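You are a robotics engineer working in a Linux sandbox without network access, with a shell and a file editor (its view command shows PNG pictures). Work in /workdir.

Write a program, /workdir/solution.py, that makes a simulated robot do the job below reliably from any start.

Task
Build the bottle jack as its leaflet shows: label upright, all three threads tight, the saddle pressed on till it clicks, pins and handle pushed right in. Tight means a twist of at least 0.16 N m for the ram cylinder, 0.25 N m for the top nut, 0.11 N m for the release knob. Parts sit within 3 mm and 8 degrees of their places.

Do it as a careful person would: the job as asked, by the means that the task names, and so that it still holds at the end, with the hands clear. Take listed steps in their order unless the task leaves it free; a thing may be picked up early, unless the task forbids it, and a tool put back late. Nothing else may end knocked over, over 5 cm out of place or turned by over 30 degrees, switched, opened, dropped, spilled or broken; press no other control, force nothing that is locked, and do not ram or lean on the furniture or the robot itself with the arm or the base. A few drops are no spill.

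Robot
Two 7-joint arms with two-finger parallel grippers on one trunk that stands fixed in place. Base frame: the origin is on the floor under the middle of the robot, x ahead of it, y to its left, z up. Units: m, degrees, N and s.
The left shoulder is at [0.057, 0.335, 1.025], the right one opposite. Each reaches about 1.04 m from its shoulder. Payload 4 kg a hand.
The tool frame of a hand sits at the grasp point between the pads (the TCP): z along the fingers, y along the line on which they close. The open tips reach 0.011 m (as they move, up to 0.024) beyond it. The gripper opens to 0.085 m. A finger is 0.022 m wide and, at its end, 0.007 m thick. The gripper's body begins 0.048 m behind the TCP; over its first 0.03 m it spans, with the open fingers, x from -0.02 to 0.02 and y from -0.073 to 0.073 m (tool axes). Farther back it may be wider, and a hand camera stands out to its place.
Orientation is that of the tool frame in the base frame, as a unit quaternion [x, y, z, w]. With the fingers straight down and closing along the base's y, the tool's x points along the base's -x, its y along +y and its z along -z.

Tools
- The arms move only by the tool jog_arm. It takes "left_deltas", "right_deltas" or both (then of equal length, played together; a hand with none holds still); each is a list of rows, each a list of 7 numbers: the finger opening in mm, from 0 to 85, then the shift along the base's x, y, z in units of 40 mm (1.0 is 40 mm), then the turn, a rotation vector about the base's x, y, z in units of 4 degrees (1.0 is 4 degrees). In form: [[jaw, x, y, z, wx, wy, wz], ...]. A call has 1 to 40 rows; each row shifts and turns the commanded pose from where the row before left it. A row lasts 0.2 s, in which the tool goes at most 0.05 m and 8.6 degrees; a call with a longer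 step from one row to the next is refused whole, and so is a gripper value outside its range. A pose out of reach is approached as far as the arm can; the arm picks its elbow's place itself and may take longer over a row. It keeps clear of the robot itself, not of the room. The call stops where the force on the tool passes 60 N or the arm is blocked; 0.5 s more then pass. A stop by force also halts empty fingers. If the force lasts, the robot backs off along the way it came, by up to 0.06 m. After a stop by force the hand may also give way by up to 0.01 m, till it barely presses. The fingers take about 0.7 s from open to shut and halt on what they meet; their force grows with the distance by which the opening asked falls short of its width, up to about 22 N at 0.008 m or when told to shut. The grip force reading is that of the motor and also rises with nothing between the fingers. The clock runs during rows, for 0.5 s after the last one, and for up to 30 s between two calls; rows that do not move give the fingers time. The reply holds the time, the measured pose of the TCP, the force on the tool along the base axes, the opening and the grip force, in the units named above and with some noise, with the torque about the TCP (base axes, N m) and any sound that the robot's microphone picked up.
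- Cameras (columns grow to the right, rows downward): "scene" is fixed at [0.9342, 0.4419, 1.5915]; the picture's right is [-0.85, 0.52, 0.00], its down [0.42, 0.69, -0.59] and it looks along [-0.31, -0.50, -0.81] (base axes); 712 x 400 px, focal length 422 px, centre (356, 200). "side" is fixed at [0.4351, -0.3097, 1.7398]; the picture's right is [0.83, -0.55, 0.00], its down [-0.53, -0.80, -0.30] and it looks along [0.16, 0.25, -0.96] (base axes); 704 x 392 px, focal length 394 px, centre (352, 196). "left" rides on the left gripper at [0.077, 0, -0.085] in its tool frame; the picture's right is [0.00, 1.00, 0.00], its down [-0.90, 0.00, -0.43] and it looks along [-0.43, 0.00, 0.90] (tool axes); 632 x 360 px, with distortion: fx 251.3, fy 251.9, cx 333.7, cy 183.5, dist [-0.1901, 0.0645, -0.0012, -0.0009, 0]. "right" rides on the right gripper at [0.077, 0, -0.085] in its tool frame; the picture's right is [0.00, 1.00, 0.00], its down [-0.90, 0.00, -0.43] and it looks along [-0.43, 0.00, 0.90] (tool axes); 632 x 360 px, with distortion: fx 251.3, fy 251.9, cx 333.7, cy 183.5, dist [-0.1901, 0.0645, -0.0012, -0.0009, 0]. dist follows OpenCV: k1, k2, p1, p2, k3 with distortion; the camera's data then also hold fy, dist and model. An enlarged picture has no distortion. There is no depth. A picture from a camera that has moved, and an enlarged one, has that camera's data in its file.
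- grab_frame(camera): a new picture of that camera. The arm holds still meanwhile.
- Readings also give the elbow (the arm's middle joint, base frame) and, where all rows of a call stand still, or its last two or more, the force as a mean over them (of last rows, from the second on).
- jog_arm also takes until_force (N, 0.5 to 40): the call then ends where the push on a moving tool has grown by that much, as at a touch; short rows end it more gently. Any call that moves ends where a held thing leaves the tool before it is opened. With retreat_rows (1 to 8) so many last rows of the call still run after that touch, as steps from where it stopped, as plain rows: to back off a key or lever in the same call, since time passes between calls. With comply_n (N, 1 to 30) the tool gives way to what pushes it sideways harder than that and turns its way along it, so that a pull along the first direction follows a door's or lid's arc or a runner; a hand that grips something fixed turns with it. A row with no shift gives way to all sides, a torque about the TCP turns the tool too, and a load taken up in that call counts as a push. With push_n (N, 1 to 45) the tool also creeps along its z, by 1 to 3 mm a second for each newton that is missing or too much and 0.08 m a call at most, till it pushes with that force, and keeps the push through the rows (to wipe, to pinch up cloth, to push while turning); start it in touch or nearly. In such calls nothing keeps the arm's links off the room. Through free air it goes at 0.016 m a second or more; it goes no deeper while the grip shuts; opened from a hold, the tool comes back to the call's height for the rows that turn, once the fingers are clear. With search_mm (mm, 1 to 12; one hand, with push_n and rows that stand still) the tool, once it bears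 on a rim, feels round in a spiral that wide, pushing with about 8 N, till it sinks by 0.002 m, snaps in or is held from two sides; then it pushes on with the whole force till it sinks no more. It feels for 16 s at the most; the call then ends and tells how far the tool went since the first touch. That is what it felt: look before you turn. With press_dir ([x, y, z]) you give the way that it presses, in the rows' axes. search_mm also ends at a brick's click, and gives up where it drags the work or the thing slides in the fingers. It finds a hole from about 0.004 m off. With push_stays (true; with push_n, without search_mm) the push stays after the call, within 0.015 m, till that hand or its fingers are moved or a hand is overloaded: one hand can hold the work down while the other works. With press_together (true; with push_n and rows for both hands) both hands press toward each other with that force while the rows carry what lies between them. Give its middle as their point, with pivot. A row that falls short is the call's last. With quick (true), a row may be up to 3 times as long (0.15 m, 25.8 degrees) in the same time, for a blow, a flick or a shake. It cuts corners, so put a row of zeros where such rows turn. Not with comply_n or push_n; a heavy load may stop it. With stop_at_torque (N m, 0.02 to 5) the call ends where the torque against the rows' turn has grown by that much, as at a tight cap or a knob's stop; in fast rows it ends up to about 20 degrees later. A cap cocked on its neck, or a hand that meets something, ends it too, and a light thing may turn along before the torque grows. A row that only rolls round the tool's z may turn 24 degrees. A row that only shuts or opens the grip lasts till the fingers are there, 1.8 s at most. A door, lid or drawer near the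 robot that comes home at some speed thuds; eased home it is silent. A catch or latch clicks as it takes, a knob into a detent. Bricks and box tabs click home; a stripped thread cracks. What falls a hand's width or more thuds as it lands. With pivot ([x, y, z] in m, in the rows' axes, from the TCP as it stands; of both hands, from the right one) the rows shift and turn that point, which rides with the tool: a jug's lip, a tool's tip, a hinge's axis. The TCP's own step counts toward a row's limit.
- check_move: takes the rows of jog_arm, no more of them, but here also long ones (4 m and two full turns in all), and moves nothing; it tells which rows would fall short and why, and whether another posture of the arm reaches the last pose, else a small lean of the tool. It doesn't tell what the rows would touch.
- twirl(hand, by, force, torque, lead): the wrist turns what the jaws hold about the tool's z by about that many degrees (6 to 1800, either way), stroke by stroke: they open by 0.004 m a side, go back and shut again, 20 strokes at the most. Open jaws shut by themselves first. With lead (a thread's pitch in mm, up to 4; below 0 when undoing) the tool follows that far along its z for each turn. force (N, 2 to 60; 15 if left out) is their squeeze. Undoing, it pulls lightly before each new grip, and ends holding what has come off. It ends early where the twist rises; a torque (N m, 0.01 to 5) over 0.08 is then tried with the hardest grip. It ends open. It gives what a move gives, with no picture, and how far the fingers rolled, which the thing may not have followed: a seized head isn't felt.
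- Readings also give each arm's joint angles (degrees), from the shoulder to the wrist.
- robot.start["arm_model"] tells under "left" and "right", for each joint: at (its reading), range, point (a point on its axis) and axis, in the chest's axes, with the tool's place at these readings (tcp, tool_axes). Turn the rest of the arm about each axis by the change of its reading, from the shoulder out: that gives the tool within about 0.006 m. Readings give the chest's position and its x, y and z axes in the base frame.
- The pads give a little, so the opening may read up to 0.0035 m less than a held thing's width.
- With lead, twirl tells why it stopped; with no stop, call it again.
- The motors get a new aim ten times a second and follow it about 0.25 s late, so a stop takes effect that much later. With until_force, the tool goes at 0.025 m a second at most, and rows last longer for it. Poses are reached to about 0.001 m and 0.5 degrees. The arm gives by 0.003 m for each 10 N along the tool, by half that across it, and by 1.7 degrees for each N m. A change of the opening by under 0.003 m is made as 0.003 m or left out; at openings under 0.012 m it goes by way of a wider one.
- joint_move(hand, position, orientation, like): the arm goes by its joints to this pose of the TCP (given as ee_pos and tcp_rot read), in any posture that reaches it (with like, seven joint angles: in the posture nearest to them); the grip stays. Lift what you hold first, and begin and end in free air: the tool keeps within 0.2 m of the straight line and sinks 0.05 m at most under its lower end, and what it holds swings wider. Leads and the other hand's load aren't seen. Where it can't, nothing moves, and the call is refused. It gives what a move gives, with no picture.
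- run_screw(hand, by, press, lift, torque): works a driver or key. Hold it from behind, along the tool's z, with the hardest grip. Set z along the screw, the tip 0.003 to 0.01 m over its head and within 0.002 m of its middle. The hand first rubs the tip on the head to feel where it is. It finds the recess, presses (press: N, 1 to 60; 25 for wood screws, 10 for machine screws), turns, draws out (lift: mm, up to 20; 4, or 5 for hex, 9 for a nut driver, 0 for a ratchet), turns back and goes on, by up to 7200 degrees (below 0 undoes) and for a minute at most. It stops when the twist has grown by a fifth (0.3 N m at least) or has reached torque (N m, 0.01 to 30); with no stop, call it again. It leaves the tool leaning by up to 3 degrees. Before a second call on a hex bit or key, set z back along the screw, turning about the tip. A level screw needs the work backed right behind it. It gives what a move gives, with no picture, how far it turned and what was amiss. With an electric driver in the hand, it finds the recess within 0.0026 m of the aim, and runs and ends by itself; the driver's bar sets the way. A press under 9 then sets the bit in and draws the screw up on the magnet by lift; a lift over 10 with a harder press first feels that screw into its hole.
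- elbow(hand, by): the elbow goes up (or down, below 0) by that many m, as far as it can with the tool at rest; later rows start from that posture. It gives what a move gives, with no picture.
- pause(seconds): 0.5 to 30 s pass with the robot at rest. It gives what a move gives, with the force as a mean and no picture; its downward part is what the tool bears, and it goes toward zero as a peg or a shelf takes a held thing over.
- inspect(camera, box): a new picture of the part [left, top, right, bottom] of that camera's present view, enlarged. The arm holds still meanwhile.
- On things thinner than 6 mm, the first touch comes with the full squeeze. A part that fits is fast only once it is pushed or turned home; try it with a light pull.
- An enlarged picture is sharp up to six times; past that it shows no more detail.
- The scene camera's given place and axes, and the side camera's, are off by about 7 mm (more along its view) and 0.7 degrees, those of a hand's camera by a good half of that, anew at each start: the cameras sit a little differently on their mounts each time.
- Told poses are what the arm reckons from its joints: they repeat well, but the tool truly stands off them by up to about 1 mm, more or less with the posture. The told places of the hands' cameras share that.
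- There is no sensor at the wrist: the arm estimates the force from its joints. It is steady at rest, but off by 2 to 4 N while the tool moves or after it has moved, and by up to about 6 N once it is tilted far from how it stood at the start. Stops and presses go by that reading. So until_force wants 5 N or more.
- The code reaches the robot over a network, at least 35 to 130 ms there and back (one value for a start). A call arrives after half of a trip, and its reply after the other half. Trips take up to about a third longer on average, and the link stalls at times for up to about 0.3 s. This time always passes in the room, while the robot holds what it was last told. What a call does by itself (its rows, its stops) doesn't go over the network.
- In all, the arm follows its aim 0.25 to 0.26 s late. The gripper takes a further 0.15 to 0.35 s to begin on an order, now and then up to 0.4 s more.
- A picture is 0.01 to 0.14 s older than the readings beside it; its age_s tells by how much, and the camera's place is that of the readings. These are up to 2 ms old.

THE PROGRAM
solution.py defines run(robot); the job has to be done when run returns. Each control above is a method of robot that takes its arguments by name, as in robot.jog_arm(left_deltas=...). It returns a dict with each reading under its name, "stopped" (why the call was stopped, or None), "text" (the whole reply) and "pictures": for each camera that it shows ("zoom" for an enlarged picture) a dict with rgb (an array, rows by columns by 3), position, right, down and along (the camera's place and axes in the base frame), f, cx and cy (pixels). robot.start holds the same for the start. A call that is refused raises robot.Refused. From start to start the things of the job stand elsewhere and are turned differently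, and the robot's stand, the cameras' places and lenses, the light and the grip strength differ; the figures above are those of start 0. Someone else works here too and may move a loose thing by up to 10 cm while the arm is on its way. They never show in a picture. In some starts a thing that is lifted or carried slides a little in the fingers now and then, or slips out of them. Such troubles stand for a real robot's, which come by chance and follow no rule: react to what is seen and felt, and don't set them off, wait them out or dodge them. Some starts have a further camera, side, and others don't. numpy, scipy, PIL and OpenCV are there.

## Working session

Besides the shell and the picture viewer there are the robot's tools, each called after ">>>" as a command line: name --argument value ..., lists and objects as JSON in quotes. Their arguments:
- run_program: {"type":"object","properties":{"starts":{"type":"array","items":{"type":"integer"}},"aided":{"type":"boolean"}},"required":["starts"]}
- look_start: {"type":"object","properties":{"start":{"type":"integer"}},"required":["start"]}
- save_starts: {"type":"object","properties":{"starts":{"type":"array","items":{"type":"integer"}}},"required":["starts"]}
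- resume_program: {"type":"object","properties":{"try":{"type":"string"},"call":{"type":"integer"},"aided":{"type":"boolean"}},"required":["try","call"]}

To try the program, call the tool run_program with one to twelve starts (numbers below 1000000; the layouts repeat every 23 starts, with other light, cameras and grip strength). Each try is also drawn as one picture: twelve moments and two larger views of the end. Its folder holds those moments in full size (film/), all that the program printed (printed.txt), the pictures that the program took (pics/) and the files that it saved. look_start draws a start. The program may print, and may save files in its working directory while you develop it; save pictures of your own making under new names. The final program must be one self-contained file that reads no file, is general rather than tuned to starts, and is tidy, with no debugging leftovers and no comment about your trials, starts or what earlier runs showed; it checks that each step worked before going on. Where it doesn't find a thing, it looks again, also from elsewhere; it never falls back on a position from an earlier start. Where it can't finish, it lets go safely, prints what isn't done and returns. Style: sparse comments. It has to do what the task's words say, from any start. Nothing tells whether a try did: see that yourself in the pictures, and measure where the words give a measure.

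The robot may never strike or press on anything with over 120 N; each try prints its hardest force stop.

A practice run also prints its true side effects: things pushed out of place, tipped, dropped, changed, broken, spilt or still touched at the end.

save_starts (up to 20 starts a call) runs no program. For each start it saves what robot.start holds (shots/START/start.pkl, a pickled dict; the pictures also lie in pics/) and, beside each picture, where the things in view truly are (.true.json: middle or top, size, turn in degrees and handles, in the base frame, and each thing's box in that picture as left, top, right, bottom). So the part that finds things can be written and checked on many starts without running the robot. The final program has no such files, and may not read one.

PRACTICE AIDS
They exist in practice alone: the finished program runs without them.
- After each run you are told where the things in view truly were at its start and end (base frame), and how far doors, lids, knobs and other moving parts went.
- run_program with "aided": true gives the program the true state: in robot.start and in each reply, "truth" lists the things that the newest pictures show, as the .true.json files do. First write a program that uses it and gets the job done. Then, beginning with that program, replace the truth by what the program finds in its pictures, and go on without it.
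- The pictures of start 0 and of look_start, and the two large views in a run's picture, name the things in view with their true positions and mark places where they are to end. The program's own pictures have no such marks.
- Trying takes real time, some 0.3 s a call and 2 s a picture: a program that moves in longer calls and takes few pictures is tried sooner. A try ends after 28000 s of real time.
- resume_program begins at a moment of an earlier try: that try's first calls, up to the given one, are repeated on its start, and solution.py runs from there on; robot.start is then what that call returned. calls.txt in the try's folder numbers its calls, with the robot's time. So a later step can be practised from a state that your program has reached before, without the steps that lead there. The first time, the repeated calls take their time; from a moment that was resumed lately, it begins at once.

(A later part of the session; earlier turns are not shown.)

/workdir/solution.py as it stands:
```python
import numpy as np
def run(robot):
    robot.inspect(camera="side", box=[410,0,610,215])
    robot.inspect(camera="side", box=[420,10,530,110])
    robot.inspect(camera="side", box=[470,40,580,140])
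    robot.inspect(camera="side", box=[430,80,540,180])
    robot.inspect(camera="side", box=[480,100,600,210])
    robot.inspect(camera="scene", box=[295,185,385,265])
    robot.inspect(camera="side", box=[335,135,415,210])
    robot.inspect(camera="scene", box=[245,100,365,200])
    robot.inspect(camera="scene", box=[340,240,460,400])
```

View /tmp/m.png

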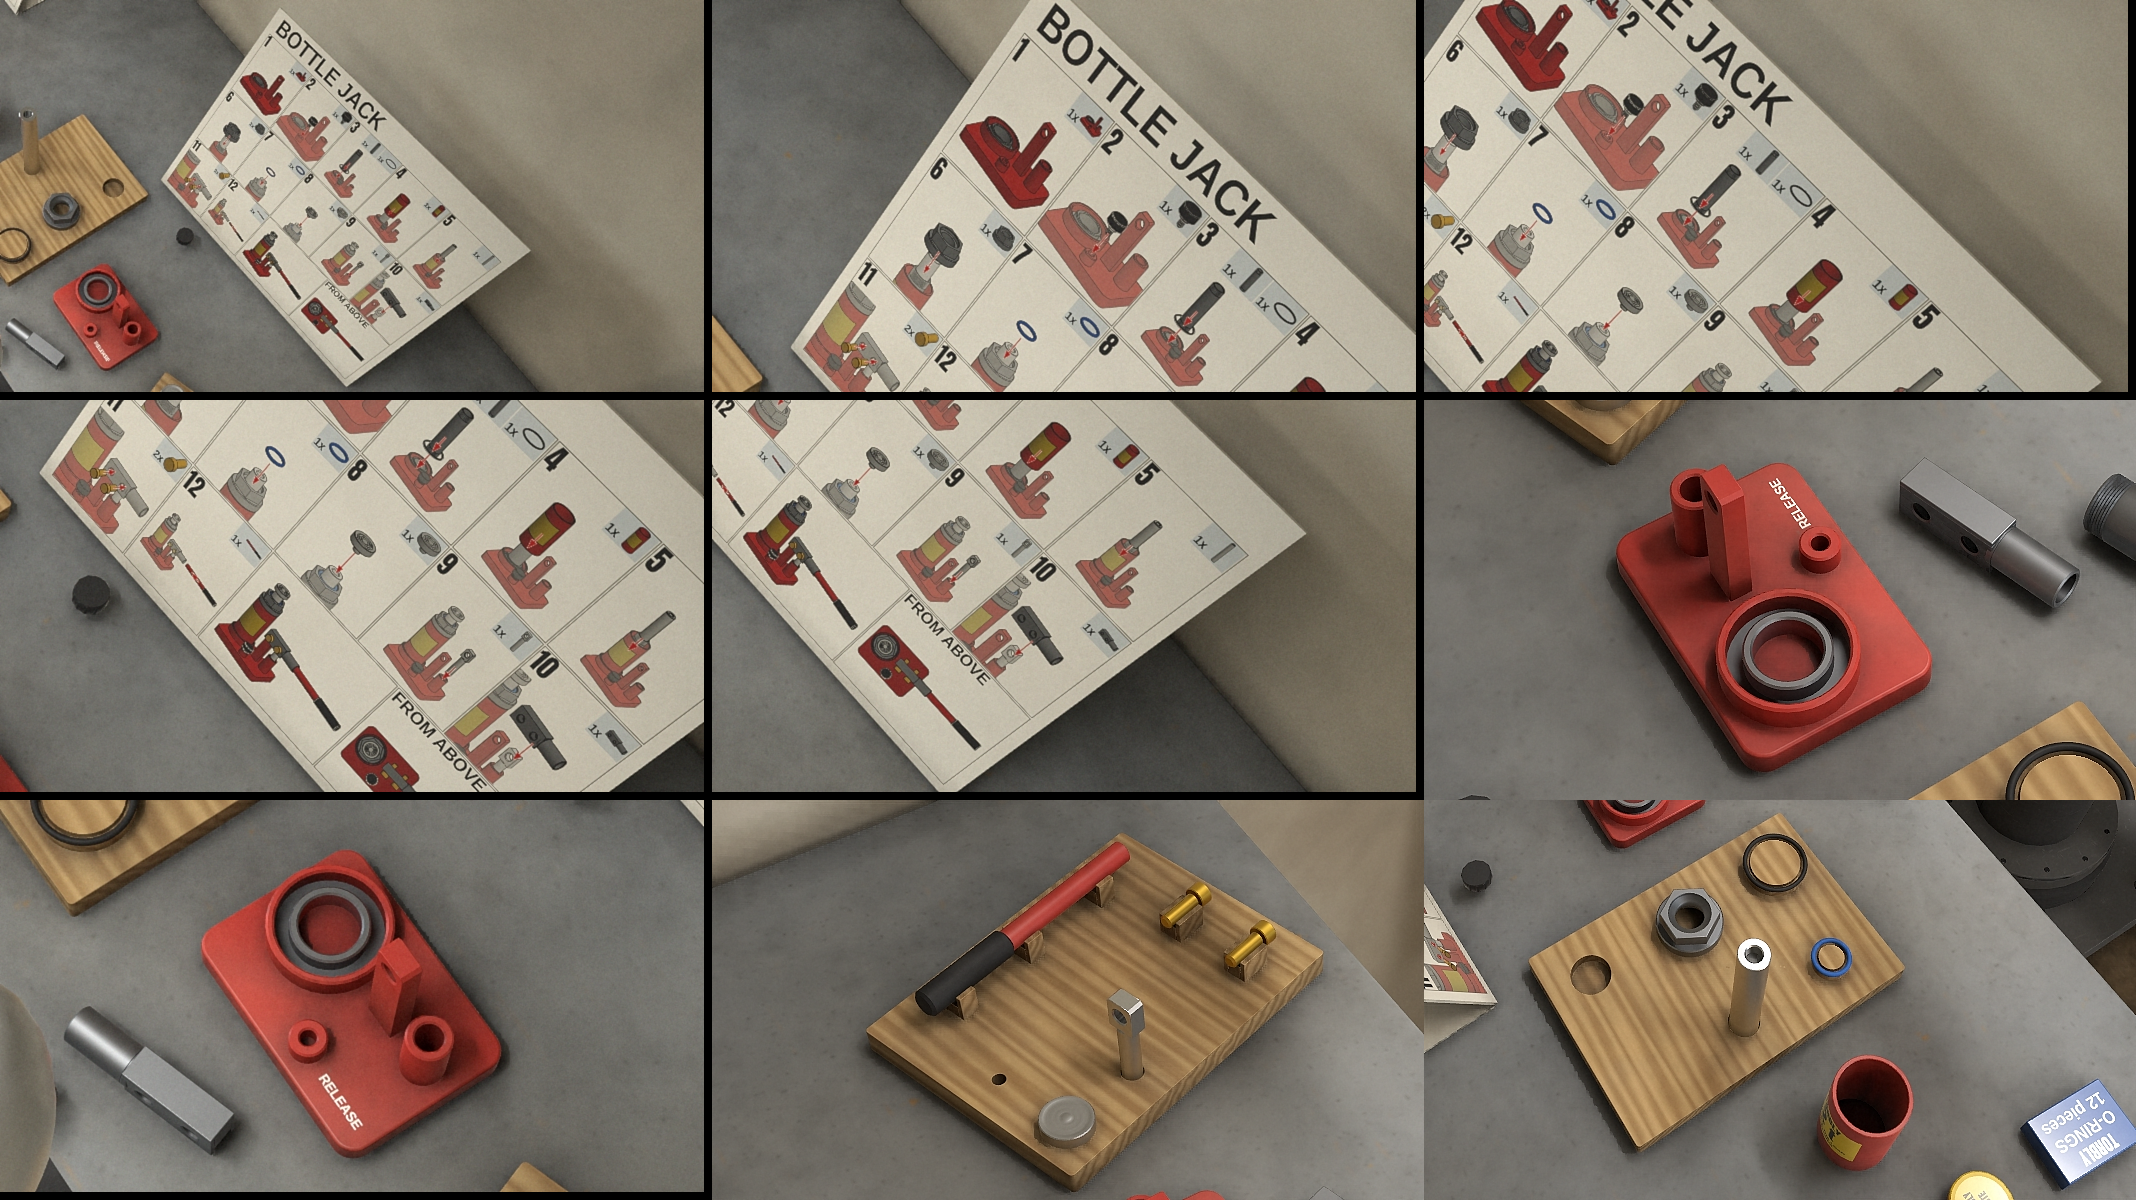

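```bash
cd /workdir; cat > tools/lay.py <<'EOF'
import json,glob,pickle
import numpy as np
T={}
for s in range(20):
    d={}
    for f in glob.glob(f'shots/{s}/pics/*.true.json'):
        for t in json.load(open(f))['things']:
            d[(t['name'],tuple(t['centre']))]=t
    T[s]=d
names=sorted({k[0] for d in T.values() for k in d})
print(names)
for n in names:
    if n in('paste tin','o-ring carton'): continue
    print(n)
    out=[]
    for s in T:
        for k,t in T[s].items():
            if k[0]==n: out.append(f"{s}:{t['centre']} y{t['yaw']:.0f} t{t['tilt']}".replace(', ',','))
    print('  ', [t['size'] for d in T.values() for k,t in d.items() if k[0]==n][0], ' | '.join(out))
for s in range(20):
    d=pickle.load(open(f'shots/{s}/start.pkl','rb'))
    print(s,list(d['pictures']),d['chest position'],d['left_ee_pos'],d['right_ee_pos'],d['pictures']['left']['f'],d['pictures']['left']['rgb'].shape,d['pictures']['left'].get('dist'))
EOF
python3 tools/lay.py
```

```text
['clevis pin', 'jack base', 'jack handle', 'jack parts board', 'jack ram', 'jack saddle', 'o-ring carton', 'oil tank', 'paste tin', 'pump lever', 'pump plunger', 'ram cylinder', 'release knob', 'tank o-ring', 'top nut', 'wiper ring']
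clevis pin
   [0.016, 0.04, 0.016] 0:[0.525,-0.258,0.775] y-71 t0 | 0:[0.544,-0.313,0.775] y-71 t0 | 1:[0.509,-0.296,0.775] y-83 t0 | 1:[0.516,-0.353,0.775] y-83 t0 | 2:[0.419,-0.213,0.775] y-80 t0 | 2:[0.429,-0.27,0.775] y-80 t0 | 3:[0.496,-0.143,0.775] y-104 t0 | 3:[0.482,-0.2,0.775] y-104 t0 | 4:[0.524,-0.246,0.775] y-96 t0 | 4:[0.519,-0.304,0.775] y-96 t0 | 5:[0.557,-0.316,0.775] y-83 t0 | 5:[0.564,-0.373,0.775] y-83 t0 | 6:[0.58,-0.123,0.775] y-91 t0 | 6:[0.579,-0.181,0.775] y-91 t0 | 7:[0.598,-0.293,0.775] y-81 t0 | 7:[0.607,-0.351,0.775] y-81 t0 | 8:[0.479,-0.185,0.775] y-88 t0 | 8:[0.481,-0.243,0.775] y-88 t0 | 9:[0.572,-0.263,0.775] y-83 t0 | 9:[0.578,-0.32,0.775] y-83 t0 | 10:[0.58,-0.238,0.775] y-93 t0 | 10:[0.577,-0.296,0.775] y-93 t0 | 11:[0.491,-0.311,0.775] y-85 t0 | 11:[0.496,-0.369,0.775] y-85 t0 | 12:[0.609,-0.237,0.775] y-84 t0 | 12:[0.615,-0.295,0.775] y-84 t0 | 13:[0.475,-0.286,0.775] y-101 t0 | 13:[0.463,-0.343,0.775] y-101 t0 | 14:[0.453,-0.227,0.775] y-92 t0 | 14:[0.451,-0.285,0.775] y-92 t0 | 15:[0.448,-0.311,0.775] y-84 t0 | 15:[0.453,-0.369,0.775] y-84 t0 | 16:[0.559,-0.231,0.775] y-84 t0 | 16:[0.566,-0.288,0.775] y-84 t0 | 17:[0.467,-0.246,0.775] y-79 t0 | 17:[0.478,-0.303,0.775] y-79 t0 | 18:[0.543,-0.225,0.775] y-101 t0 | 18:[0.532,-0.282,0.775] y-101 t0 | 19:[0.526,-0.165,0.775] y-119 t0 | 19:[0.498,-0.215,0.775] y-119 t0
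jack base
   [0.142, 0.1, 0.096] 4:[0.589,-0.04,0.788] y-90 t0 | 5:[0.689,-0.09,0.788] y-90 t0 | 6:[0.689,0.01,0.788] y-90 t0 | 7:[0.689,-0.09,0.788] y-90 t0 | 8:[0.589,0.01,0.788] y-90 t0 | 9:[0.689,-0.04,0.788] y-90 t0 | 10:[0.689,-0.04,0.788] y-90 t0 | 11:[0.639,-0.09,0.788] y-90 t0 | 12:[0.689,-0.04,0.788] y-90 t0 | 13:[0.589,-0.09,0.788] y-90 t0 | 14:[0.589,-0.04,0.788] y-90 t0 | 15:[0.589,-0.14,0.788] y-90 t0 | 16:[0.689,-0.04,0.788] y-90 t0 | 19:[0.589,0.01,0.788] y-90 t0
jack handle
   [0.19, 0.02, 0.02] 0:[0.645,-0.351,0.778] y19 t4 | 1:[0.608,-0.411,0.778] y7 t4 | 2:[0.523,-0.323,0.778] y10 t4 | 3:[0.547,-0.286,0.778] y-14 t4 | 4:[0.595,-0.38,0.778] y-6 t4 | 5:[0.655,-0.431,0.778] y7 t4 | 6:[0.662,-0.25,0.778] y-1 t4 | 7:[0.701,-0.405,0.778] y9 t4 | 8:[0.566,-0.309,0.778] y2 t4 | 9:[0.67,-0.379,0.778] y7 t4 | 10:[0.657,-0.369,0.778] y-3 t4 | 11:[0.586,-0.429,0.778] y5 t4 | 12:[0.705,-0.354,0.778] y6 t4 | 13:[0.531,-0.426,0.778] y-12 t4 | 14:[0.532,-0.357,0.778] y-2 t4 | 15:[0.543,-0.429,0.778] y6 t4 | 16:[0.656,-0.347,0.778] y6 t4 | 17:[0.573,-0.355,0.778] y11 t4 | 18:[0.6,-0.365,0.778] y-11 t4 | 19:[0.539,-0.316,0.778] y-29 t4
jack parts board
   [0.176, 0.26, 0.03] 0:[0.724,0.171,0.755] y-89 t0 | 1:[0.574,0.141,0.755] y-90 t0 | 1:[0.6,-0.347,0.759] y-83 t0 | 2:[0.509,0.265,0.755] y-90 t0 | 2:[0.512,-0.26,0.759] y-80 t0 | 3:[0.563,-0.224,0.759] y-104 t0 | 3:[0.601,0.228,0.755] y-86 t0 | 4:[0.533,0.2,0.755] y-78 t0 | 5:[0.629,0.108,0.755] y-80 t0 | 5:[0.647,-0.367,0.759] y-83 t0 | 6:[0.64,0.227,0.755] y-100 t0 | 6:[0.663,-0.186,0.759] y-91 t0 | 7:[0.69,-0.341,0.759] y-81 t0 | 7:[0.694,0.18,0.755] y-118 t0 | 8:[0.564,-0.244,0.759] y-88 t0 | 9:[0.654,0.236,0.755] y-83 t0 | 10:[0.66,-0.304,0.759] y-93 t0 | 10:[0.719,0.193,0.755] y-90 t0 | 11:[0.582,0.094,0.755] y-93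 t0 | 11:[0.58,-0.365,0.759] y-85 t0 | 12:[0.698,-0.29,0.759] y-84 t0 | 13:[0.544,-0.363,0.759] y-101 t0 | 13:[0.577,0.144,0.755] y-96 t0 | 14:[0.622,0.203,0.755] y-90 t0 | 14:[0.534,-0.292,0.759] y-92 t0 | 15:[0.534,0.116,0.755] y-110 t0 | 15:[0.537,-0.365,0.759] y-84 t0 | 16:[0.677,0.159,0.755] y-95 t0 | 17:[0.648,0.165,0.755] y-100 t0 | 17:[0.561,-0.291,0.759] y-79 t0 | 18:[0.655,0.094,0.755] y-86 t0 | 18:[0.613,-0.302,0.759] y-101 t0 | 19:[0.57,-0.259,0.759] y-119 t0
jack ram
   [0.024, 0.024, 0.149] 0:[0.731,0.223,0.82] y-89 t0 | 1:[0.582,0.193,0.82] y-90 t0 | 2:[0.516,0.317,0.82] y-90 t0 | 3:[0.605,0.281,0.82] y-86 t0 | 4:[0.53,0.253,0.82] y-78 t0 | 5:[0.628,0.161,0.82] y-80 t0 | 6:[0.657,0.277,0.82] y-100 t0 | 7:[0.726,0.222,0.82] y-118 t0 | 8:[0.575,0.276,0.82] y-96 t0 | 9:[0.655,0.288,0.82] y-83 t0 | 10:[0.727,0.245,0.82] y-90 t0 | 11:[0.592,0.146,0.82] y-93 t0 | 12:[0.697,0.218,0.82] y-93 t0 | 13:[0.59,0.195,0.82] y-96 t0 | 14:[0.63,0.255,0.82] y-90 t0 | 15:[0.56,0.162,0.82] y-110 t0 | 16:[0.689,0.21,0.82] y-95 t0 | 17:[0.665,0.215,0.82] y-100 t0 | 18:[0.659,0.146,0.82] y-86 t0 | 19:[0.594,0.265,0.82] y-85 t0
jack saddle
   [0.036, 0.036, 0.02] 0:[0.696,-0.196,0.758] y-71 t0 | 1:[0.688,-0.269,0.758] y-83 t0 | 2:[0.699,-0.195,0.75] y-156 t0 | 3:[0.71,-0.056,0.75] y171 t0 | 4:[0.705,-0.261,0.758] y-96 t0 | 5:[0.79,-0.141,0.75] y49 t0 | 6:[0.808,-0.019,0.75] y-83 t0 | 7:[0.777,-0.261,0.758] y-81 t0 | 8:[0.623,-0.107,0.75] y-88 t0 | 9:[0.78,-0.148,0.75] y180 t0 | 10:[0.837,-0.126,0.75] y-139 t0 | 11:[0.671,-0.29,0.758] y-85 t0 | 12:[0.852,-0.148,0.75] y-2 t0 | 13:[0.653,-0.318,0.758] y-101 t0 | 14:[0.635,-0.23,0.758] y-92 t0 | 15:[0.628,-0.289,0.758] y-84 t0 | 16:[0.781,-0.098,0.75] y13 t0 | 17:[0.645,-0.208,0.758] y-79 t0 | 18:[0.722,-0.257,0.758] y-101 t0 | 19:[0.687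,-0.248,0.758] y-119 t0
oil tank
   [0.056, 0.056, 0.1] 0:[0.703,0.334,0.79] y72 t0 | 1:[0.69,-0.12,0.79] y-2 t0 | 2:[0.597,0.308,0.808] y-90 t0 | 3:[0.625,0.386,0.79] y-123 t0 | 4:[0.712,0.039,0.79] y175 t0 | 5:[0.708,0.285,0.79] y152 t0 | 6:[0.854,0.278,0.79] y-95 t0 | 7:[0.791,0.175,0.808] y-118 t0 | 8:[0.696,-0.006,0.79] y-179 t0 | 9:[0.8,-0.076,0.79] y-170 t0 | 10:[0.807,0.235,0.808] y-90 t0 | 11:[0.657,0.282,0.79] y-170 t0 | 12:[0.739,0.338,0.79] y142 t0 | 13:[0.708,-0.022,0.79] y-56 t0 | 14:[0.697,0.04,0.79] y-44 t0 | 15:[0.632,0.126,0.808] y-110 t0 | 16:[0.695,0.33,0.79] y-152 t0 | 17:[0.64,0.332,0.79] y-92 t0 | 18:[0.552,0.285,0.79] y4 t0 | 19:[0.688,-0.046,0.79] y0 t0
pump lever
   [0.096, 0.021, 0.025] 0:[0.58,-0.02,0.753] y108 t0 | 1:[0.416,-0.133,0.753] y113 t0 | 2:[0.377,-0.037,0.753] y77 t0 | 3:[0.705,0.038,0.753] y-56 t0 | 4:[0.581,-0.282,0.771] y-96 t0 | 5:[0.619,-0.338,0.771] y-83 t0 | 6:[0.639,-0.154,0.771] y-91 t0 | 7:[0.662,-0.314,0.771] y-81 t0 | 8:[0.407,-0.05,0.753] y-65 t0 | 9:[0.51,-0.097,0.753] y-106 t0 | 10:[0.54,-0.082,0.753] y-113 t0 | 11:[0.553,-0.336,0.771] y-85 t0 | 12:[0.559,-0.043,0.753] y136 t0 | 13:[0.378,-0.069,0.753] y-80 t0 | 14:[0.395,0.041,0.753] y146 t0 | 15:[0.413,-0.138,0.753] y-103 t0 | 16:[0.622,-0.254,0.771] y-84 t0 | 17:[0.531,-0.265,0.771] y-79 t0 | 18:[0.75,-0.101,0.753] y-75 t0 | 19:[0.489,-0.049,0.753] y-76 t0
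pump plunger
   [0.02, 0.014, 0.08] 0:[0.639,-0.215,0.786] y-71 t0 | 1:[0.629,-0.276,0.786] y-83 t0 | 2:[0.538,-0.188,0.786] y-80 t0 | 3:[0.615,-0.169,0.786] y-104 t0 | 4:[0.646,-0.254,0.786] y-96 t0 | 5:[0.677,-0.296,0.786] y-83 t0 | 6:[0.702,-0.12,0.786] y-91 t0 | 7:[0.717,-0.27,0.786] y-81 t0 | 8:[0.6,-0.177,0.786] y-88 t0 | 9:[0.692,-0.244,0.786] y-83 t0 | 10:[0.701,-0.24,0.786] y-93 t0 | 11:[0.611,-0.296,0.786] y-85 t0 | 12:[0.729,-0.221,0.786] y-84 t0 | 13:[0.595,-0.306,0.786] y-101 t0 | 14:[0.575,-0.228,0.786] y-92 t0 | 15:[0.568,-0.295,0.786] y-84 t0 | 16:[0.68,-0.214,0.786] y-84 t0 | 17:[0.586,-0.219,0.786] y-79 t0 | 18:[0.663,-0.245,0.786] y-101 t0 | 19:[0.635,-0.22,0.786] y-119 t0
ram cylinder
   [0.032, 0.032, 0.118] 0:[0.503,0.049,0.756] y-70 t90 | 1:[0.672,-0.017,0.756] y-56 t90 | 2:[0.465,0.106,0.756] y10 t90 | 3:[0.437,0.054,0.756] y-136 t90 | 4:[0.404,-0.051,0.756] y-177 t90 | 5:[0.565,0.265,0.756] y164 t90 | 6:[0.577,0.006,0.756] y58 t90 | 7:[0.581,-0.12,0.756] y-129 t90 | 8:[0.647,0.382,0.756] y-12 t90 | 9:[0.532,0.083,0.756] y18 t90 | 10:[0.694,0.336,0.755] y48 t90 | 11:[0.762,-0.132,0.756] y113 t90 | 12:[0.776,0.114,0.805] y-93 t0 | 13:[0.717,-0.137,0.756] y-93 t90 | 14:[0.706,-0.113,0.756] y-48 t90 | 15:[0.477,-0.17,0.756] y-79 t90 | 16:[0.575,-0.027,0.756] y120 t90 | 17:[0.736,-0.035,0.756] y-91 t90 | 18:[0.712,0.235,0.756] y-7 t90 | 19:[0.388,0.134,0.756] y-73 t90
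release knob
   [0.026, 0.026, 0.027] 0:[0.859,-0.004,0.753] y-24 t0 | 1:[0.672,-0.192,0.753] y-62 t0 | 2:[0.714,-0.123,0.753] y-145 t0 | 3:[0.426,-0.056,0.753] y135 t0 | 4:[0.685,-0.128,0.753] y163 t0 | 5:[0.539,-0.143,0.753] y-26 t0 | 6:[0.761,-0.183,0.76] y-91 t0 | 7:[0.787,-0.322,0.76] y-81 t0 | 8:[0.68,-0.077,0.753] y-46 t0 | 9:[0.581,-0.045,0.753] y-81 t0 | 10:[0.849,-0.217,0.753] y-115 t0 | 11:[0.438,-0.184,0.753] y152 t0 | 12:[0.581,-0.117,0.753] y13 t0 | 13:[0.591,-0.21,0.753] y169 t0 | 14:[0.62,-0.142,0.753] y12 t0 | 15:[0.719,-0.255,0.753] y142 t0 | 16:[0.833,-0.172,0.753] y51 t0 | 17:[0.506,-0.002,0.753] y-163 t0 | 18:[0.79,-0.333,0.753] y72 t0 | 19:[0.717,0.073,0.753] y-33 t0
tank o-ring
   [0.058, 0.058, 0.006] 0:[0.633,0.124,0.769] y-89 t0 | 1:[0.482,0.096,0.769] y-90 t0 | 2:[0.417,0.22,0.769] y-90 t0 | 3:[0.512,0.177,0.769] y-86 t0 | 4:[0.453,0.137,0.769] y-78 t0 | 5:[0.546,0.048,0.769] y-80 t0 | 6:[0.541,0.2,0.769] y-100 t0 | 7:[0.592,0.184,0.769] y-118 t0 | 8:[0.465,0.191,0.769] y-96 t0 | 9:[0.568,0.179,0.769] y-83 t0 | 10:[0.627,0.148,0.769] y-90 t0 | 11:[0.487,0.054,0.769] y-93 t0 | 12:[0.592,0.126,0.769] y-93 t0 | 13:[0.48,0.11,0.769] y-96 t0 | 14:[0.53,0.159,0.769] y-90 t0 | 15:[0.433,0.105,0.769] y-110 t0 | 16:[0.582,0.121,0.769] y-95 t0 | 17:[0.55,0.137,0.769] y-100 t0 | 18:[0.566,0.042,0.769] y-86 t0 | 19:[0.502,0.16,0.769] y-85 t0
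top nut
   [0.057, 0.057, 0.026] 0:[0.725,0.131,0.771] y-89 t0 | 1:[0.558,0.287,0.753] y10 t0 | 2:[0.457,-0.068,0.753] y98 t0 | 3:[0.604,0.188,0.771] y-86 t0 | 4:[0.4,0.038,0.753] y-19 t0 | 5:[0.636,0.069,0.771] y-80 t0 | 6:[0.478,-0.049,0.753] y-98 t0 | 7:[0.581,-0.042,0.753] y-103 t0 | 8:[0.557,0.185,0.771] y-96 t0 | 9:[0.659,0.196,0.771] y-83 t0 | 10:[0.478,0.051,0.753] y-165 t0 | 11:[0.478,-0.072,0.753] y-84 t0 | 12:[0.81,-0.008,0.753] y68 t0 | 13:[0.572,0.105,0.771] y-96 t0 | 14:[0.47,-0.123,0.753] y-128 t0 | 15:[0.725,-0.148,0.753] y-79 t0 | 16:[0.674,0.119,0.771] y-95 t0 | 17:[0.548,0.334,0.753] y-85 t0 | 18:[0.657,0.054,0.771] y-86 t0 | 19:[0.506,0.388,0.753] y-39 t0
wiper ring
   [0.035, 0.035, 0.006] 0:[0.643,0.219,0.769] y-89 t0 | 1:[0.494,0.191,0.769] y-90 t0 | 2:[0.429,0.315,0.769] y-90 t0 | 3:[0.518,0.273,0.769] y-86 t0 | 4:[0.444,0.232,0.769] y-78 t0 | 5:[0.542,0.144,0.769] y-80 t0 | 6:[0.57,0.291,0.769] y-100 t0 | 7:[0.647,0.262,0.769] y-118 t0 | 8:[0.487,0.284,0.769] y-96 t0 | 9:[0.568,0.275,0.769] y-83 t0 | 10:[0.64,0.243,0.769] y-90 t0 | 11:[0.505,0.148,0.769] y-93 t0 | 12:[0.609,0.22,0.769] y-93 t0 | 13:[0.503,0.203,0.769] y-96 t0 | 14:[0.542,0.254,0.769] y-90 t0 | 15:[0.476,0.19,0.769] y-110 t0 | 16:[0.601,0.215,0.769] y-95 t0 | 17:[0.578,0.229,0.769] y-100 t0 | 18:[0.571,0.138,0.769] y-86 t0 | 19:[0.506,0.256,0.769] y-85 t0
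0 ['scene', 'right', 'left', 'side'] [-0.0, 0.0001, 1.0248] [0.4856, 0.2439, 1.014] [0.4284, -0.1663, 1.0613] 251.3 (360, 632, 3) [-0.1901  0.0645 -0.0012 -0.0009  0.    ]
1 ['scene', 'right', 'left', 'side'] [0.0004, -0.0, 1.0247] [0.4998, 0.213, 0.9907] [0.5328, -0.331, 1.0075] 251.3 (360, 632, 3) [-0.1901  0.0645 -0.0012 -0.0009  0.    ]
2 ['scene', 'right', 'left', 'side'] [0.0003, -0.0, 1.0249] [0.4753, 0.2633, 1.0165] [0.4421, -0.1268, 1.042] 251.3 (360, 632, 3) [-0.1901  0.0645 -0.0012 -0.0009  0.    ]
3 ['scene', 'right', 'left', 'side'] [-0.0001, 0.0, 1.025] [0.5323, 0.3311, 0.9984] [0.5016, -0.2084, 1.006] 251.3 (360, 632, 3) [-0.1901  0.0645 -0.0012 -0.0009  0.    ]
4 ['scene', 'right', 'left', 'side'] [-0.0, 0.0, 1.0248] [0.5131, 0.178, 1.0202] [0.4289, -0.1654, 1.0909] 251.3 (360, 632, 3) [-0.1901  0.0645 -0.0012 -0.0009  0.    ]
5 ['scene', 'right', 'left', 'side'] [-0.0001, -0.0, 1.0248] [0.4409, 0.1319, 1.0605] [0.4893, -0.237, 1.0595] 251.3 (360, 632, 3) [-0.1901  0.0645 -0.0012 -0.0009  0.    ]
6 ['scene', 'right', 'left', 'side'] [-0.0, 0.0001, 1.0248] [0.5039, 0.2034, 1.0479] [0.4299, -0.1632, 1.0835] 251.3 (360, 632, 3) [-0.1901  0.0645 -0.0012 -0.0009  0.    ]
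7 ['scene', 'right', 'left', 'side'] [-0.0, -0.0001, 1.0247] [0.4508, 0.0924, 1.0493] [0.5003, -0.2124, 1.0523] 251.3 (360, 632, 3) [-0.1901  0.0645 -0.0012 -0.0009  0.    ]
8 ['scene', 'right', 'left', 'side'] [0.0001, -0.0001, 1.0248] [0.5119, 0.3619, 1.0375] [0.5161, -0.1689, 0.9895] 251.3 (360, 632, 3) [-0.1901  0.0645 -0.0012 -0.0009  0.    ]
9 ['scene', 'right', 'left', 'side'] [-0.0002, 0.0001, 1.0249] [0.4938, 0.2273, 1.0586] [0.4455, -0.1168, 1.0486] 251.3 (360, 632, 3) [-0.1901  0.0645 -0.0012 -0.0009  0.    ]
10 ['scene', 'right', 'left', 'side'] [-0.0001, -0.0, 1.0248] [0.5009, 0.2106, 1.0533] [0.5256, -0.1377, 0.9875] 251.3 (360, 632, 3) [-0.1901  0.0645 -0.0012 -0.0009  0.    ]
11 ['scene', 'right', 'left', 'side'] [-0.0001, 0.0001, 1.0249] [0.4485, 0.1025, 1.0883] [0.4695, -0.2739, 1.0929] 251.3 (360, 632, 3) [-0.1901  0.0645 -0.0012 -0.0009  0.    ]
12 ['scene', 'right', 'left', 'side'] [0.0, 0.0002, 1.0249] [0.4896, 0.2353, 1.0699] [0.4989, -0.215, 1.0051] 251.3 (360, 632, 3) [-0.1901  0.0645 -0.0012 -0.0009  0.    ]
13 ['scene', 'right', 'left', 'side'] [-0.0001, 0.0, 1.0245] [0.4439, 0.1193, 1.0486] [0.5446, -0.3553, 1.013] 251.3 (360, 632, 3) [-0.1901  0.0645 -0.0012 -0.0009  0.    ]
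14 ['scene', 'right', 'left', 'side'] [-0.0002, 0.0, 1.0248] [0.5052, 0.2006, 0.9872] [0.4973, -0.2186, 1.0082] 251.3 (360, 632, 3) [-0.1901  0.0645 -0.0012 -0.0009  0.    ]
15 ['scene', 'right', 'left', 'side'] [-0.0, -0.0, 1.0248] [0.4526, 0.0826, 1.032] [0.4568, -0.2947, 1.0457] 251.3 (360, 632, 3) [-0.1901  0.0645 -0.0012 -0.0009  0.    ]
16 ['scene', 'right', 'left', 'side'] [0.0, -0.0, 1.0247] [0.514, 0.1762, 0.9844] [0.4321, -0.1568, 1.0794] 251.3 (360, 632, 3) [-0.1901  0.0645 -0.0012 -0.0009  0.    ]
17 ['scene', 'right', 'left', 'side'] [0.0, -0.0001, 1.0248] [0.497, 0.2188, 1.0558] [0.4326, -0.1558, 1.0866] 251.3 (360, 632, 3) [-0.1901  0.0645 -0.0012 -0.0009  0.    ]
18 ['scene', 'right', 'left', 'side'] [0.0001, 0.0, 1.0249] [0.5218, 0.15, 1.012] [0.4619, -0.2872, 1.0542] 251.3 (360, 632, 3) [-0.1901  0.0645 -0.0012 -0.0009  0.    ]
19 ['scene', 'right', 'left', 'side'] [0.0001, 0.0002, 1.0246] [0.4409, 0.3176, 1.0727] [0.5266, -0.1335, 0.991] 251.3 (360, 632, 3) [-0.1901  0.0645 -0.0012 -0.0009  0.    ]
```

```bash
cd /workdir; cat > lib0.py <<'EOF'
import numpy as np, json, pickle
from scipy.spatial.transform import Rotation as Rot
np.set_printoptions(precision=4, suppress=True, linewidth=200)
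def unit(v):
    v=np.asarray(v,float); return v/np.linalg.norm(v)
def rot(axis,deg): return Rot.from_rotvec(unit(axis)*np.radians(deg)).as_matrix()
DOWN=np.diag([-1.,1,-1])
def down(yaw=0,pitch=0): return rot([0,0,1],yaw)@rot([0,1,0],-pitch)@DOWN
class Arm:
    def __init__(s,robot,name):
        s.robot=robot; s.name=name; s.take(robot.start); s.jaw=s.opening*1000
        s.jaw=min(85,s.jaw)
    def take(s,r):
        n=s.name; s.r=r
        s.p=np.array(r[n+'_ee_pos']); s.R=Rot.from_quat(r[n+'_tcp_rot']).as_matrix()
        s.opening=r[n+'_opening']; s.force=np.array(r[n+'_contact_force']); s.q=np.array(r[n+'_joint angles'])
        return r
    def say(s,tag=''):
        r=s.r;n=s.name
        print(tag,'t',r['clock'],'p',s.p,'rv',np.degrees(Rot.from_matrix(s.R@DOWN.T).as_rotvec()).round(2),'F',s.force,'T',r[n+'_ft_torque'],'open',s.opening,'gf',r[n+'_grip_force'],'q',s.q,'stop',r['stopped'])
        ex=[l for l in r['text'].split('\n') if not l.startswith(('left_','right_','chest','clock'))]
        if ex: print('    >>',ex)
    def jog(s,rows,**k):
        return s.take(s.robot.jog_arm(**{s.name+'_deltas':[[float(x) for x in r] for r in rows]},**k))
    def rows(s,p=None,R=None,step=0.04,turn=8,n=1):
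        p=s.p if p is None else np.asarray(p,float); R=s.R if R is None else R
        d=p-s.p; w=np.degrees(Rot.from_matrix(R@s.R.T).as_rotvec())
        n=int(max(n,np.ceil(np.linalg.norm(d)/step),np.ceil(np.linalg.norm(w)/turn)))
        return [[s.jaw,*(d/n/0.04),*(w/n/4)]]*n
    def go(s,p=None,R=None,step=0.04,turn=8,jaw=None,**k):
        if jaw is not None: s.jaw=jaw
        rows=s.rows(p,R,step,turn)
        for i in range(0,len(rows),40):
            r=s.jog(rows[i:i+40],**k)
            if r['stopped']: break
        return r
    def by(s,d,**k): return s.go(s.p+np.asarray(d,float),**k)
    def grip(s,jaw):
        s.jaw=jaw
        return s.jog([[jaw,0,0,0,0,0,0]])
    def cam_at(s,target,dist,R):
        along=R@np.array([-0.43,0,0.903]); c=np.asarray(target)-along*dist
        return c-R@np.array([0.077,0,-0.085])
EOF
cat > /tmp/e.py <<'EOF'
def run(robot):
    L=Arm(robot,'left'); A=Arm(robot,'right')
    A.go([0.55,-0.1,1.1],down(0,0)); A.say('a')
    A.go(A.cam_at([0.93,-0.05,0.86],0.33,down(0,25)),down(0,25)); A.say('b')
    r=robot.grab_frame(camera='right'); print(r['text'], r.keys(), r['pictures'].keys())
    for y in (0,70,140):
        for x in (130,260,390):
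            robot.inspect(camera='right',box=[x,y+40,x+150,y+40+85])
    r=A.by([0,0,0.001]); print(r['pictures'].keys()); A.say('c')
EOF
cat lib0.py /tmp/e.py > solution.py
```

```text
(no output)
```

>>> run_program --starts '[0]'

```text
start 0: the program ran to its end; ended at 5 s after 13 calls; force stops 0; side effects: none; picture: runs/003_start0/film.png
truly, at the start (base frame, m): tank o-ring middle [0.633, 0.124, 0.769], turned -89.0 degrees; oil tank middle [0.703, 0.334, 0.79], turned 72.0 degrees; jack ram middle [0.731, 0.223, 0.82], turned -89.0 degrees; wiper ring middle [0.643, 0.219, 0.769], turned -89.0 degrees; pump plunger middle [0.639, -0.215, 0.786], turned -71.0 degrees; pump lever middle [0.58, -0.02, 0.753], turned 108.0 degrees; clevis pin middle [0.525, -0.258, 0.775], turned -71.0 degrees; clevis pin middle [0.544, -0.313, 0.775], turned -71.0 degrees; jack handle middle [0.645, -0.351, 0.778], turned 19.0 degrees; ram cylinder middle [0.503, 0.049, 0.756], turned -70.0 degrees; top nut middle [0.725, 0.131, 0.771], turned -89.0 degrees; jack saddle middle [0.696, -0.196, 0.758], turned -71.0 degrees; release knob middle [0.859, -0.004, 0.753], turned -24.0 degrees; o-ring carton middle [0.559, 0.426, 0.75], turned -4.0 degrees; jack parts board middle [0.724, 0.171, 0.755], turned -89.0 degrees; paste tin middle [0.659, 0.426, 0.749], turned -90.0 degrees
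truly, at the end (base frame, m): tank o-ring middle [0.633, 0.124, 0.769], turned -89.0 degrees; oil tank middle [0.703, 0.334, 0.79], turned 72.0 degrees; jack ram middle [0.731, 0.223, 0.82], turned -89.0 degrees; wiper ring middle [0.643, 0.219, 0.769], turned -89.0 degrees; pump plunger middle [0.639, -0.215, 0.786], turned -71.0 degrees; pump lever middle [0.58, -0.02, 0.753], turned 108.0 degrees; clevis pin middle [0.525, -0.258, 0.775], turned -71.0 degrees; clevis pin middle [0.544, -0.313, 0.775], turned -71.0 degrees; jack handle middle [0.645, -0.351, 0.778], turned 19.0 degrees; ram cylinder middle [0.503, 0.049, 0.756], turned -70.0 degrees; top nut middle [0.725, 0.131, 0.771], turned -89.0 degrees; jack saddle middle [0.696, -0.196, 0.758], turned -71.0 degrees; release knob middle [0.859, -0.004, 0.753], turned -24.0 degrees; jack base middle [0.689, -0.04, 0.788], turned -90.0 degrees; bottle jack leaflet middle [1.001, -0.103, 0.873], turned -86.0 degrees; o-ring carton middle [0.559, 0.426, 0.75], turned -4.0 degrees
a t 1.4 p [ 0.55   -0.0997  1.0998] rv [0.   0.23 0.  ] F [-1.   0.1  0.1] T [-0.15, 0.08, -0.06] open 0.0851 gf 0.1 q [  8.7  37.8 -40.1  50.   23.4  98.8 141.3] stop None
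    >> ["right joints allow a turn about the tool's z of: [340.0, -40.0]"]
b t 3.6 p [ 0.7816 -0.05    1.0261] rv [  0.   -25.07   0.  ] F [ 1.4 -0.7 -1.2] T [0.01, 0.2, -0.01] open 0.0851 gf 0.1 q [ 18.6  56.5 -30.7  28.8  39.2  76.9 146.4] stop None
    >> ["right joints allow a turn about the tool's z of: [330.0, -30.0]"]
taken dict_keys(['stopped', 'text', 'taken', 'pictures']) dict_keys(['right'])
dict_keys([])
c t 5.4 p [ 0.7813 -0.0504  1.0265] rv [  0.12 -25.07   0.  ] F [ 1.3 -0.8 -1.4] T [0.06, 0.15, -0.01] open 0.0851 gf 0.0 q [ 18.6  56.4 -30.7  28.9  39.1  76.8 146.3] stop None
    >> ["right joints allow a turn about the tool's z of: [330.0, -30.0]"]
```

```bash
cd /workdir; python3 - <<'EOF'
from PIL import Image
import glob
fs=sorted(glob.glob('runs/003_start0/pics/*_zoom.png'))
print(fs)
W=Image.new('RGB',(632*3,360*3))
for j,f in enumerate(fs): W.paste(Image.open(f),((j%3)*632,(j//3)*360))
W.rotate(180).save('/tmp/m.png')
EOF
ls runs/003_start0/pics
```

```text
['runs/003_start0/pics/004_zoom.png', 'runs/003_start0/pics/005_zoom.png', 'runs/003_start0/pics/006_zoom.png', 'runs/003_start0/pics/007_zoom.png', 'runs/003_start0/pics/008_zoom.png', 'runs/003_start0/pics/009_zoom.png', 'runs/003_start0/pics/010_zoom.png', 'runs/003_start0/pics/011_zoom.png', 'runs/003_start0/pics/012_zoom.png']
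000_left.json
000_left.png
000_right.json
000_right.png
000_scene.json
000_scene.png
000_side.json
000_side.png
003_right.json
003_right.png
004_zoom.json
004_zoom.png
005_zoom.json
005_zoom.png
006_zoom.json
006_zoom.png
007_zoom.json
007_zoom.png
008_zoom.json
008_zoom.png
009_zoom.json
009_zoom.png
010_zoom.json
010_zoom.png
011_zoom.json
011_zoom.png
012_zoom.json
012_zoom.png
```

View /tmp/m.png

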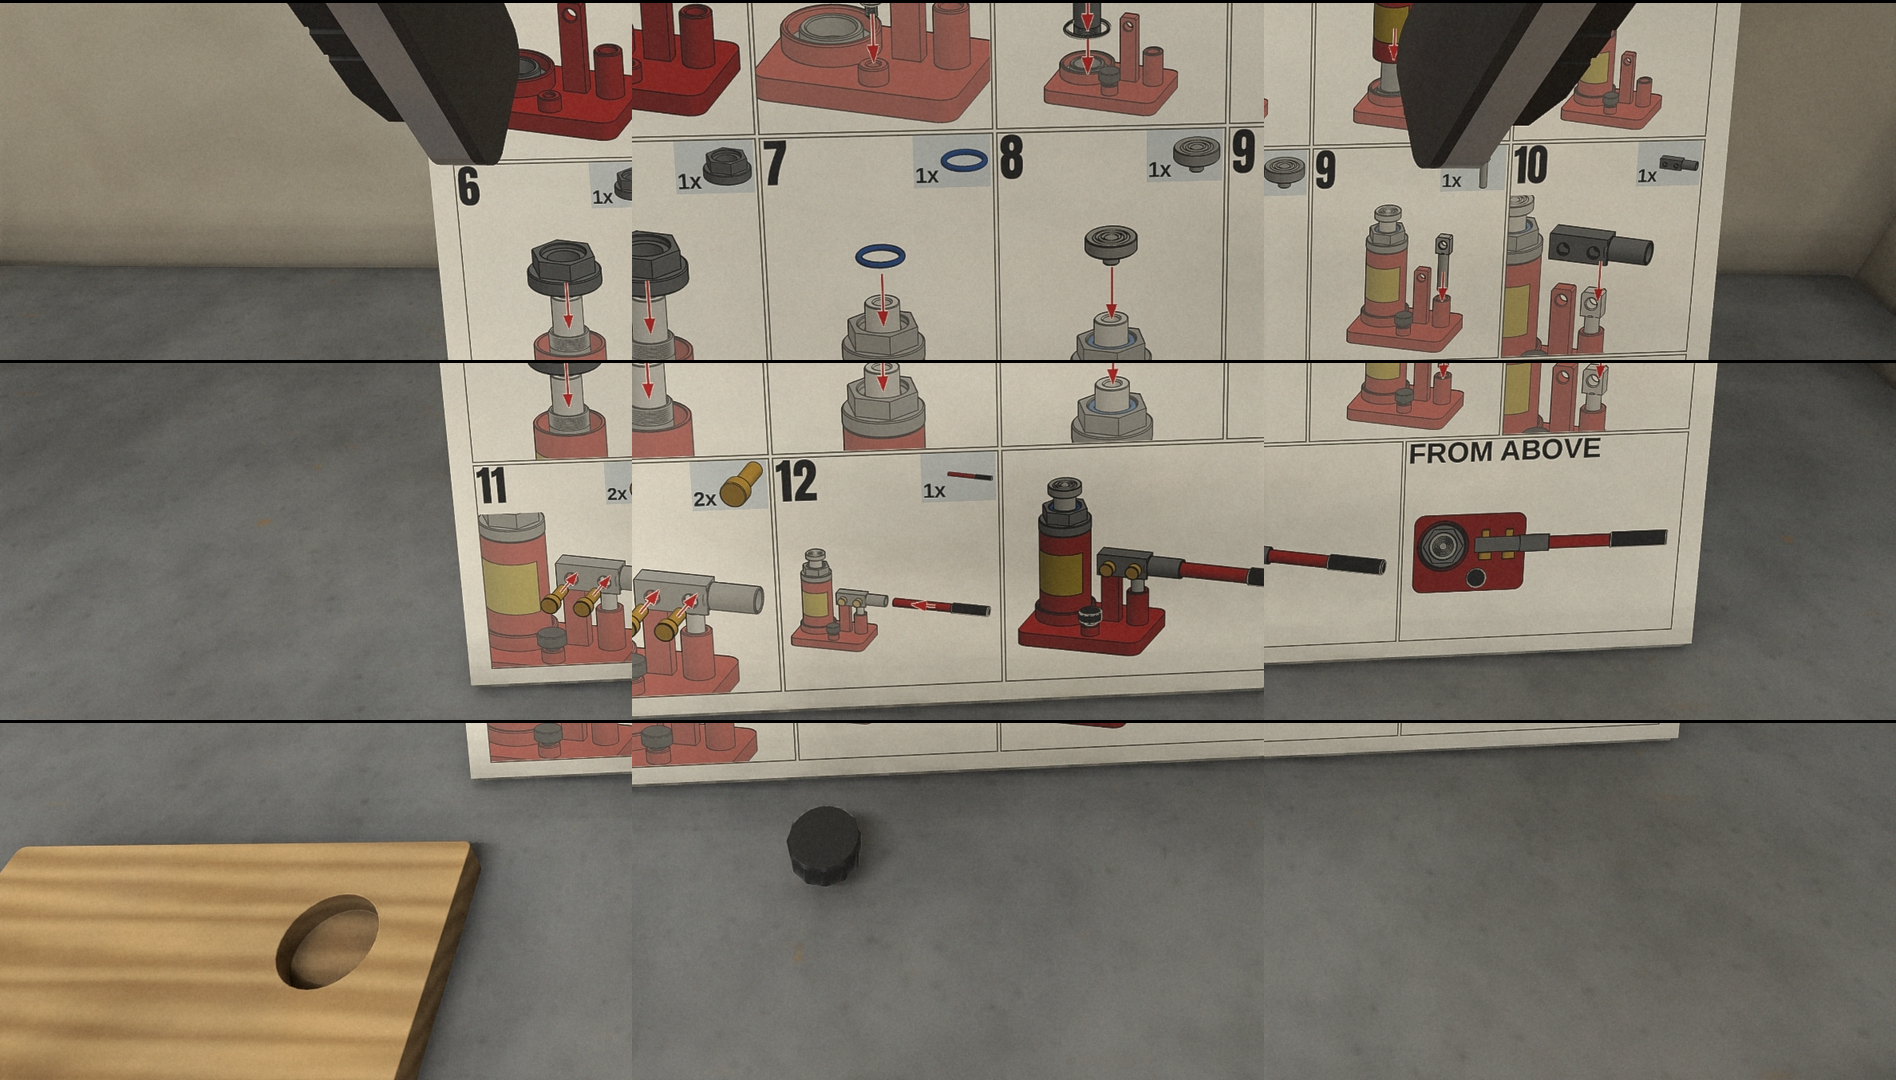

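```bash
cd /workdir; cat >> lib0.py <<'EOF'
def undist_proj(pic,X):
    X=np.atleast_2d(X)-pic['position']
    x=X@pic['right']/(X@pic['along']); y=X@pic['down']/(X@pic['along'])
    if 'dist' in pic:
        k1,k2,p1,p2,k3=pic['dist']; r2=x*x+y*y; g=1+k1*r2+k2*r2*r2+k3*r2**3
        x,y=x*g+2*p1*x*y+p2*(r2+2*x*x),y*g+p1*(r2+2*y*y)+2*p2*x*y
    return np.c_[pic['f']*x+pic['cx'],pic.get('fy',pic['f'])*y+pic['cy']]
def handcam(a):
    return dict(position=a.p+a.R@[0.077,0,-0.085],right=a.R@[0,1,0],down=a.R@[-0.9026,0,-0.4305],along=a.R@[-0.4305,0,0.9026],f=251.3,fy=251.9,cx=333.7,cy=183.5,dist=[-0.1901,0.0645,-0.0012,-0.0009,0])
def zoom(a,X,k=6):
    u,v=undist_proj(handcam(a),X)[0]; w,h=316/k,180/k
    u=np.clip(u,w,632-w); v=np.clip(v,h,360-h)
    return a.robot.inspect(camera=a.name,box=[int(round(t)) for t in (u-w,v-h,u+w,v+h)])['pictures']['zoom']
def look(a,X,dist,R,k=6,off=0.0):
    p=a.cam_at(X,dist,R)+handcam(type('o',(),dict(p=np.zeros(3),R=R)))['down']*off*dist
    a.go(p,R)
    return zoom(a,X,k)
EOF
cat > /tmp/e.py <<'EOF'
def run(robot):
    L=Arm(robot,'left'); A=Arm(robot,'right')
    A.go([0.55,-0.1,1.1],down(0,0)); A.say('a')
    A.go(A.cam_at([0.99,-0.09,0.90],0.36,down(0,40)),down(0,40)); A.say('b')
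    for y in (0.03,-0.1,-0.23):
        zoom(A,[1.01,y,0.92],5.5)
    A.go([0.6,-0.1,1.0],down(0,0))
    B=[0.689,-0.04,0.77]
    look(A,B,0.27,down(0,-25),2.7,0.1); A.say('top')
    look(A,[0.689,-0.04,0.785],0.27,down(0,35),2.7,0.1); A.say('front')
    look(A,[0.58,-0.02,0.755],0.23,down(0,-25),3,0.1); A.say('lever')
    look(A,[0.58,-0.02,0.755],0.23,down(0,35),3,0.1); A.say('lever')
    look(A,[0.503,0.049,0.755],0.23,down(0,-25),2.7,0.1); A.say('cyl')
    look(A,[0.859,-0.004,0.755],0.23,down(0,40),6,0.1); A.say('knob')
    look(A,[0.66,-0.21,0.785],0.23,down(0,35),2.7,0.1); A.say('plunger')
    look(A,[0.535,-0.285,0.775],0.23,down(0,-25),3,0.1); A.say('pins')
    look(A,[0.535,-0.285,0.775],0.23,down(60,25),3,0.1); A.say('pins')
EOF
cat lib0.py /tmp/e.py > solution.py
```

```text
(no output)
```

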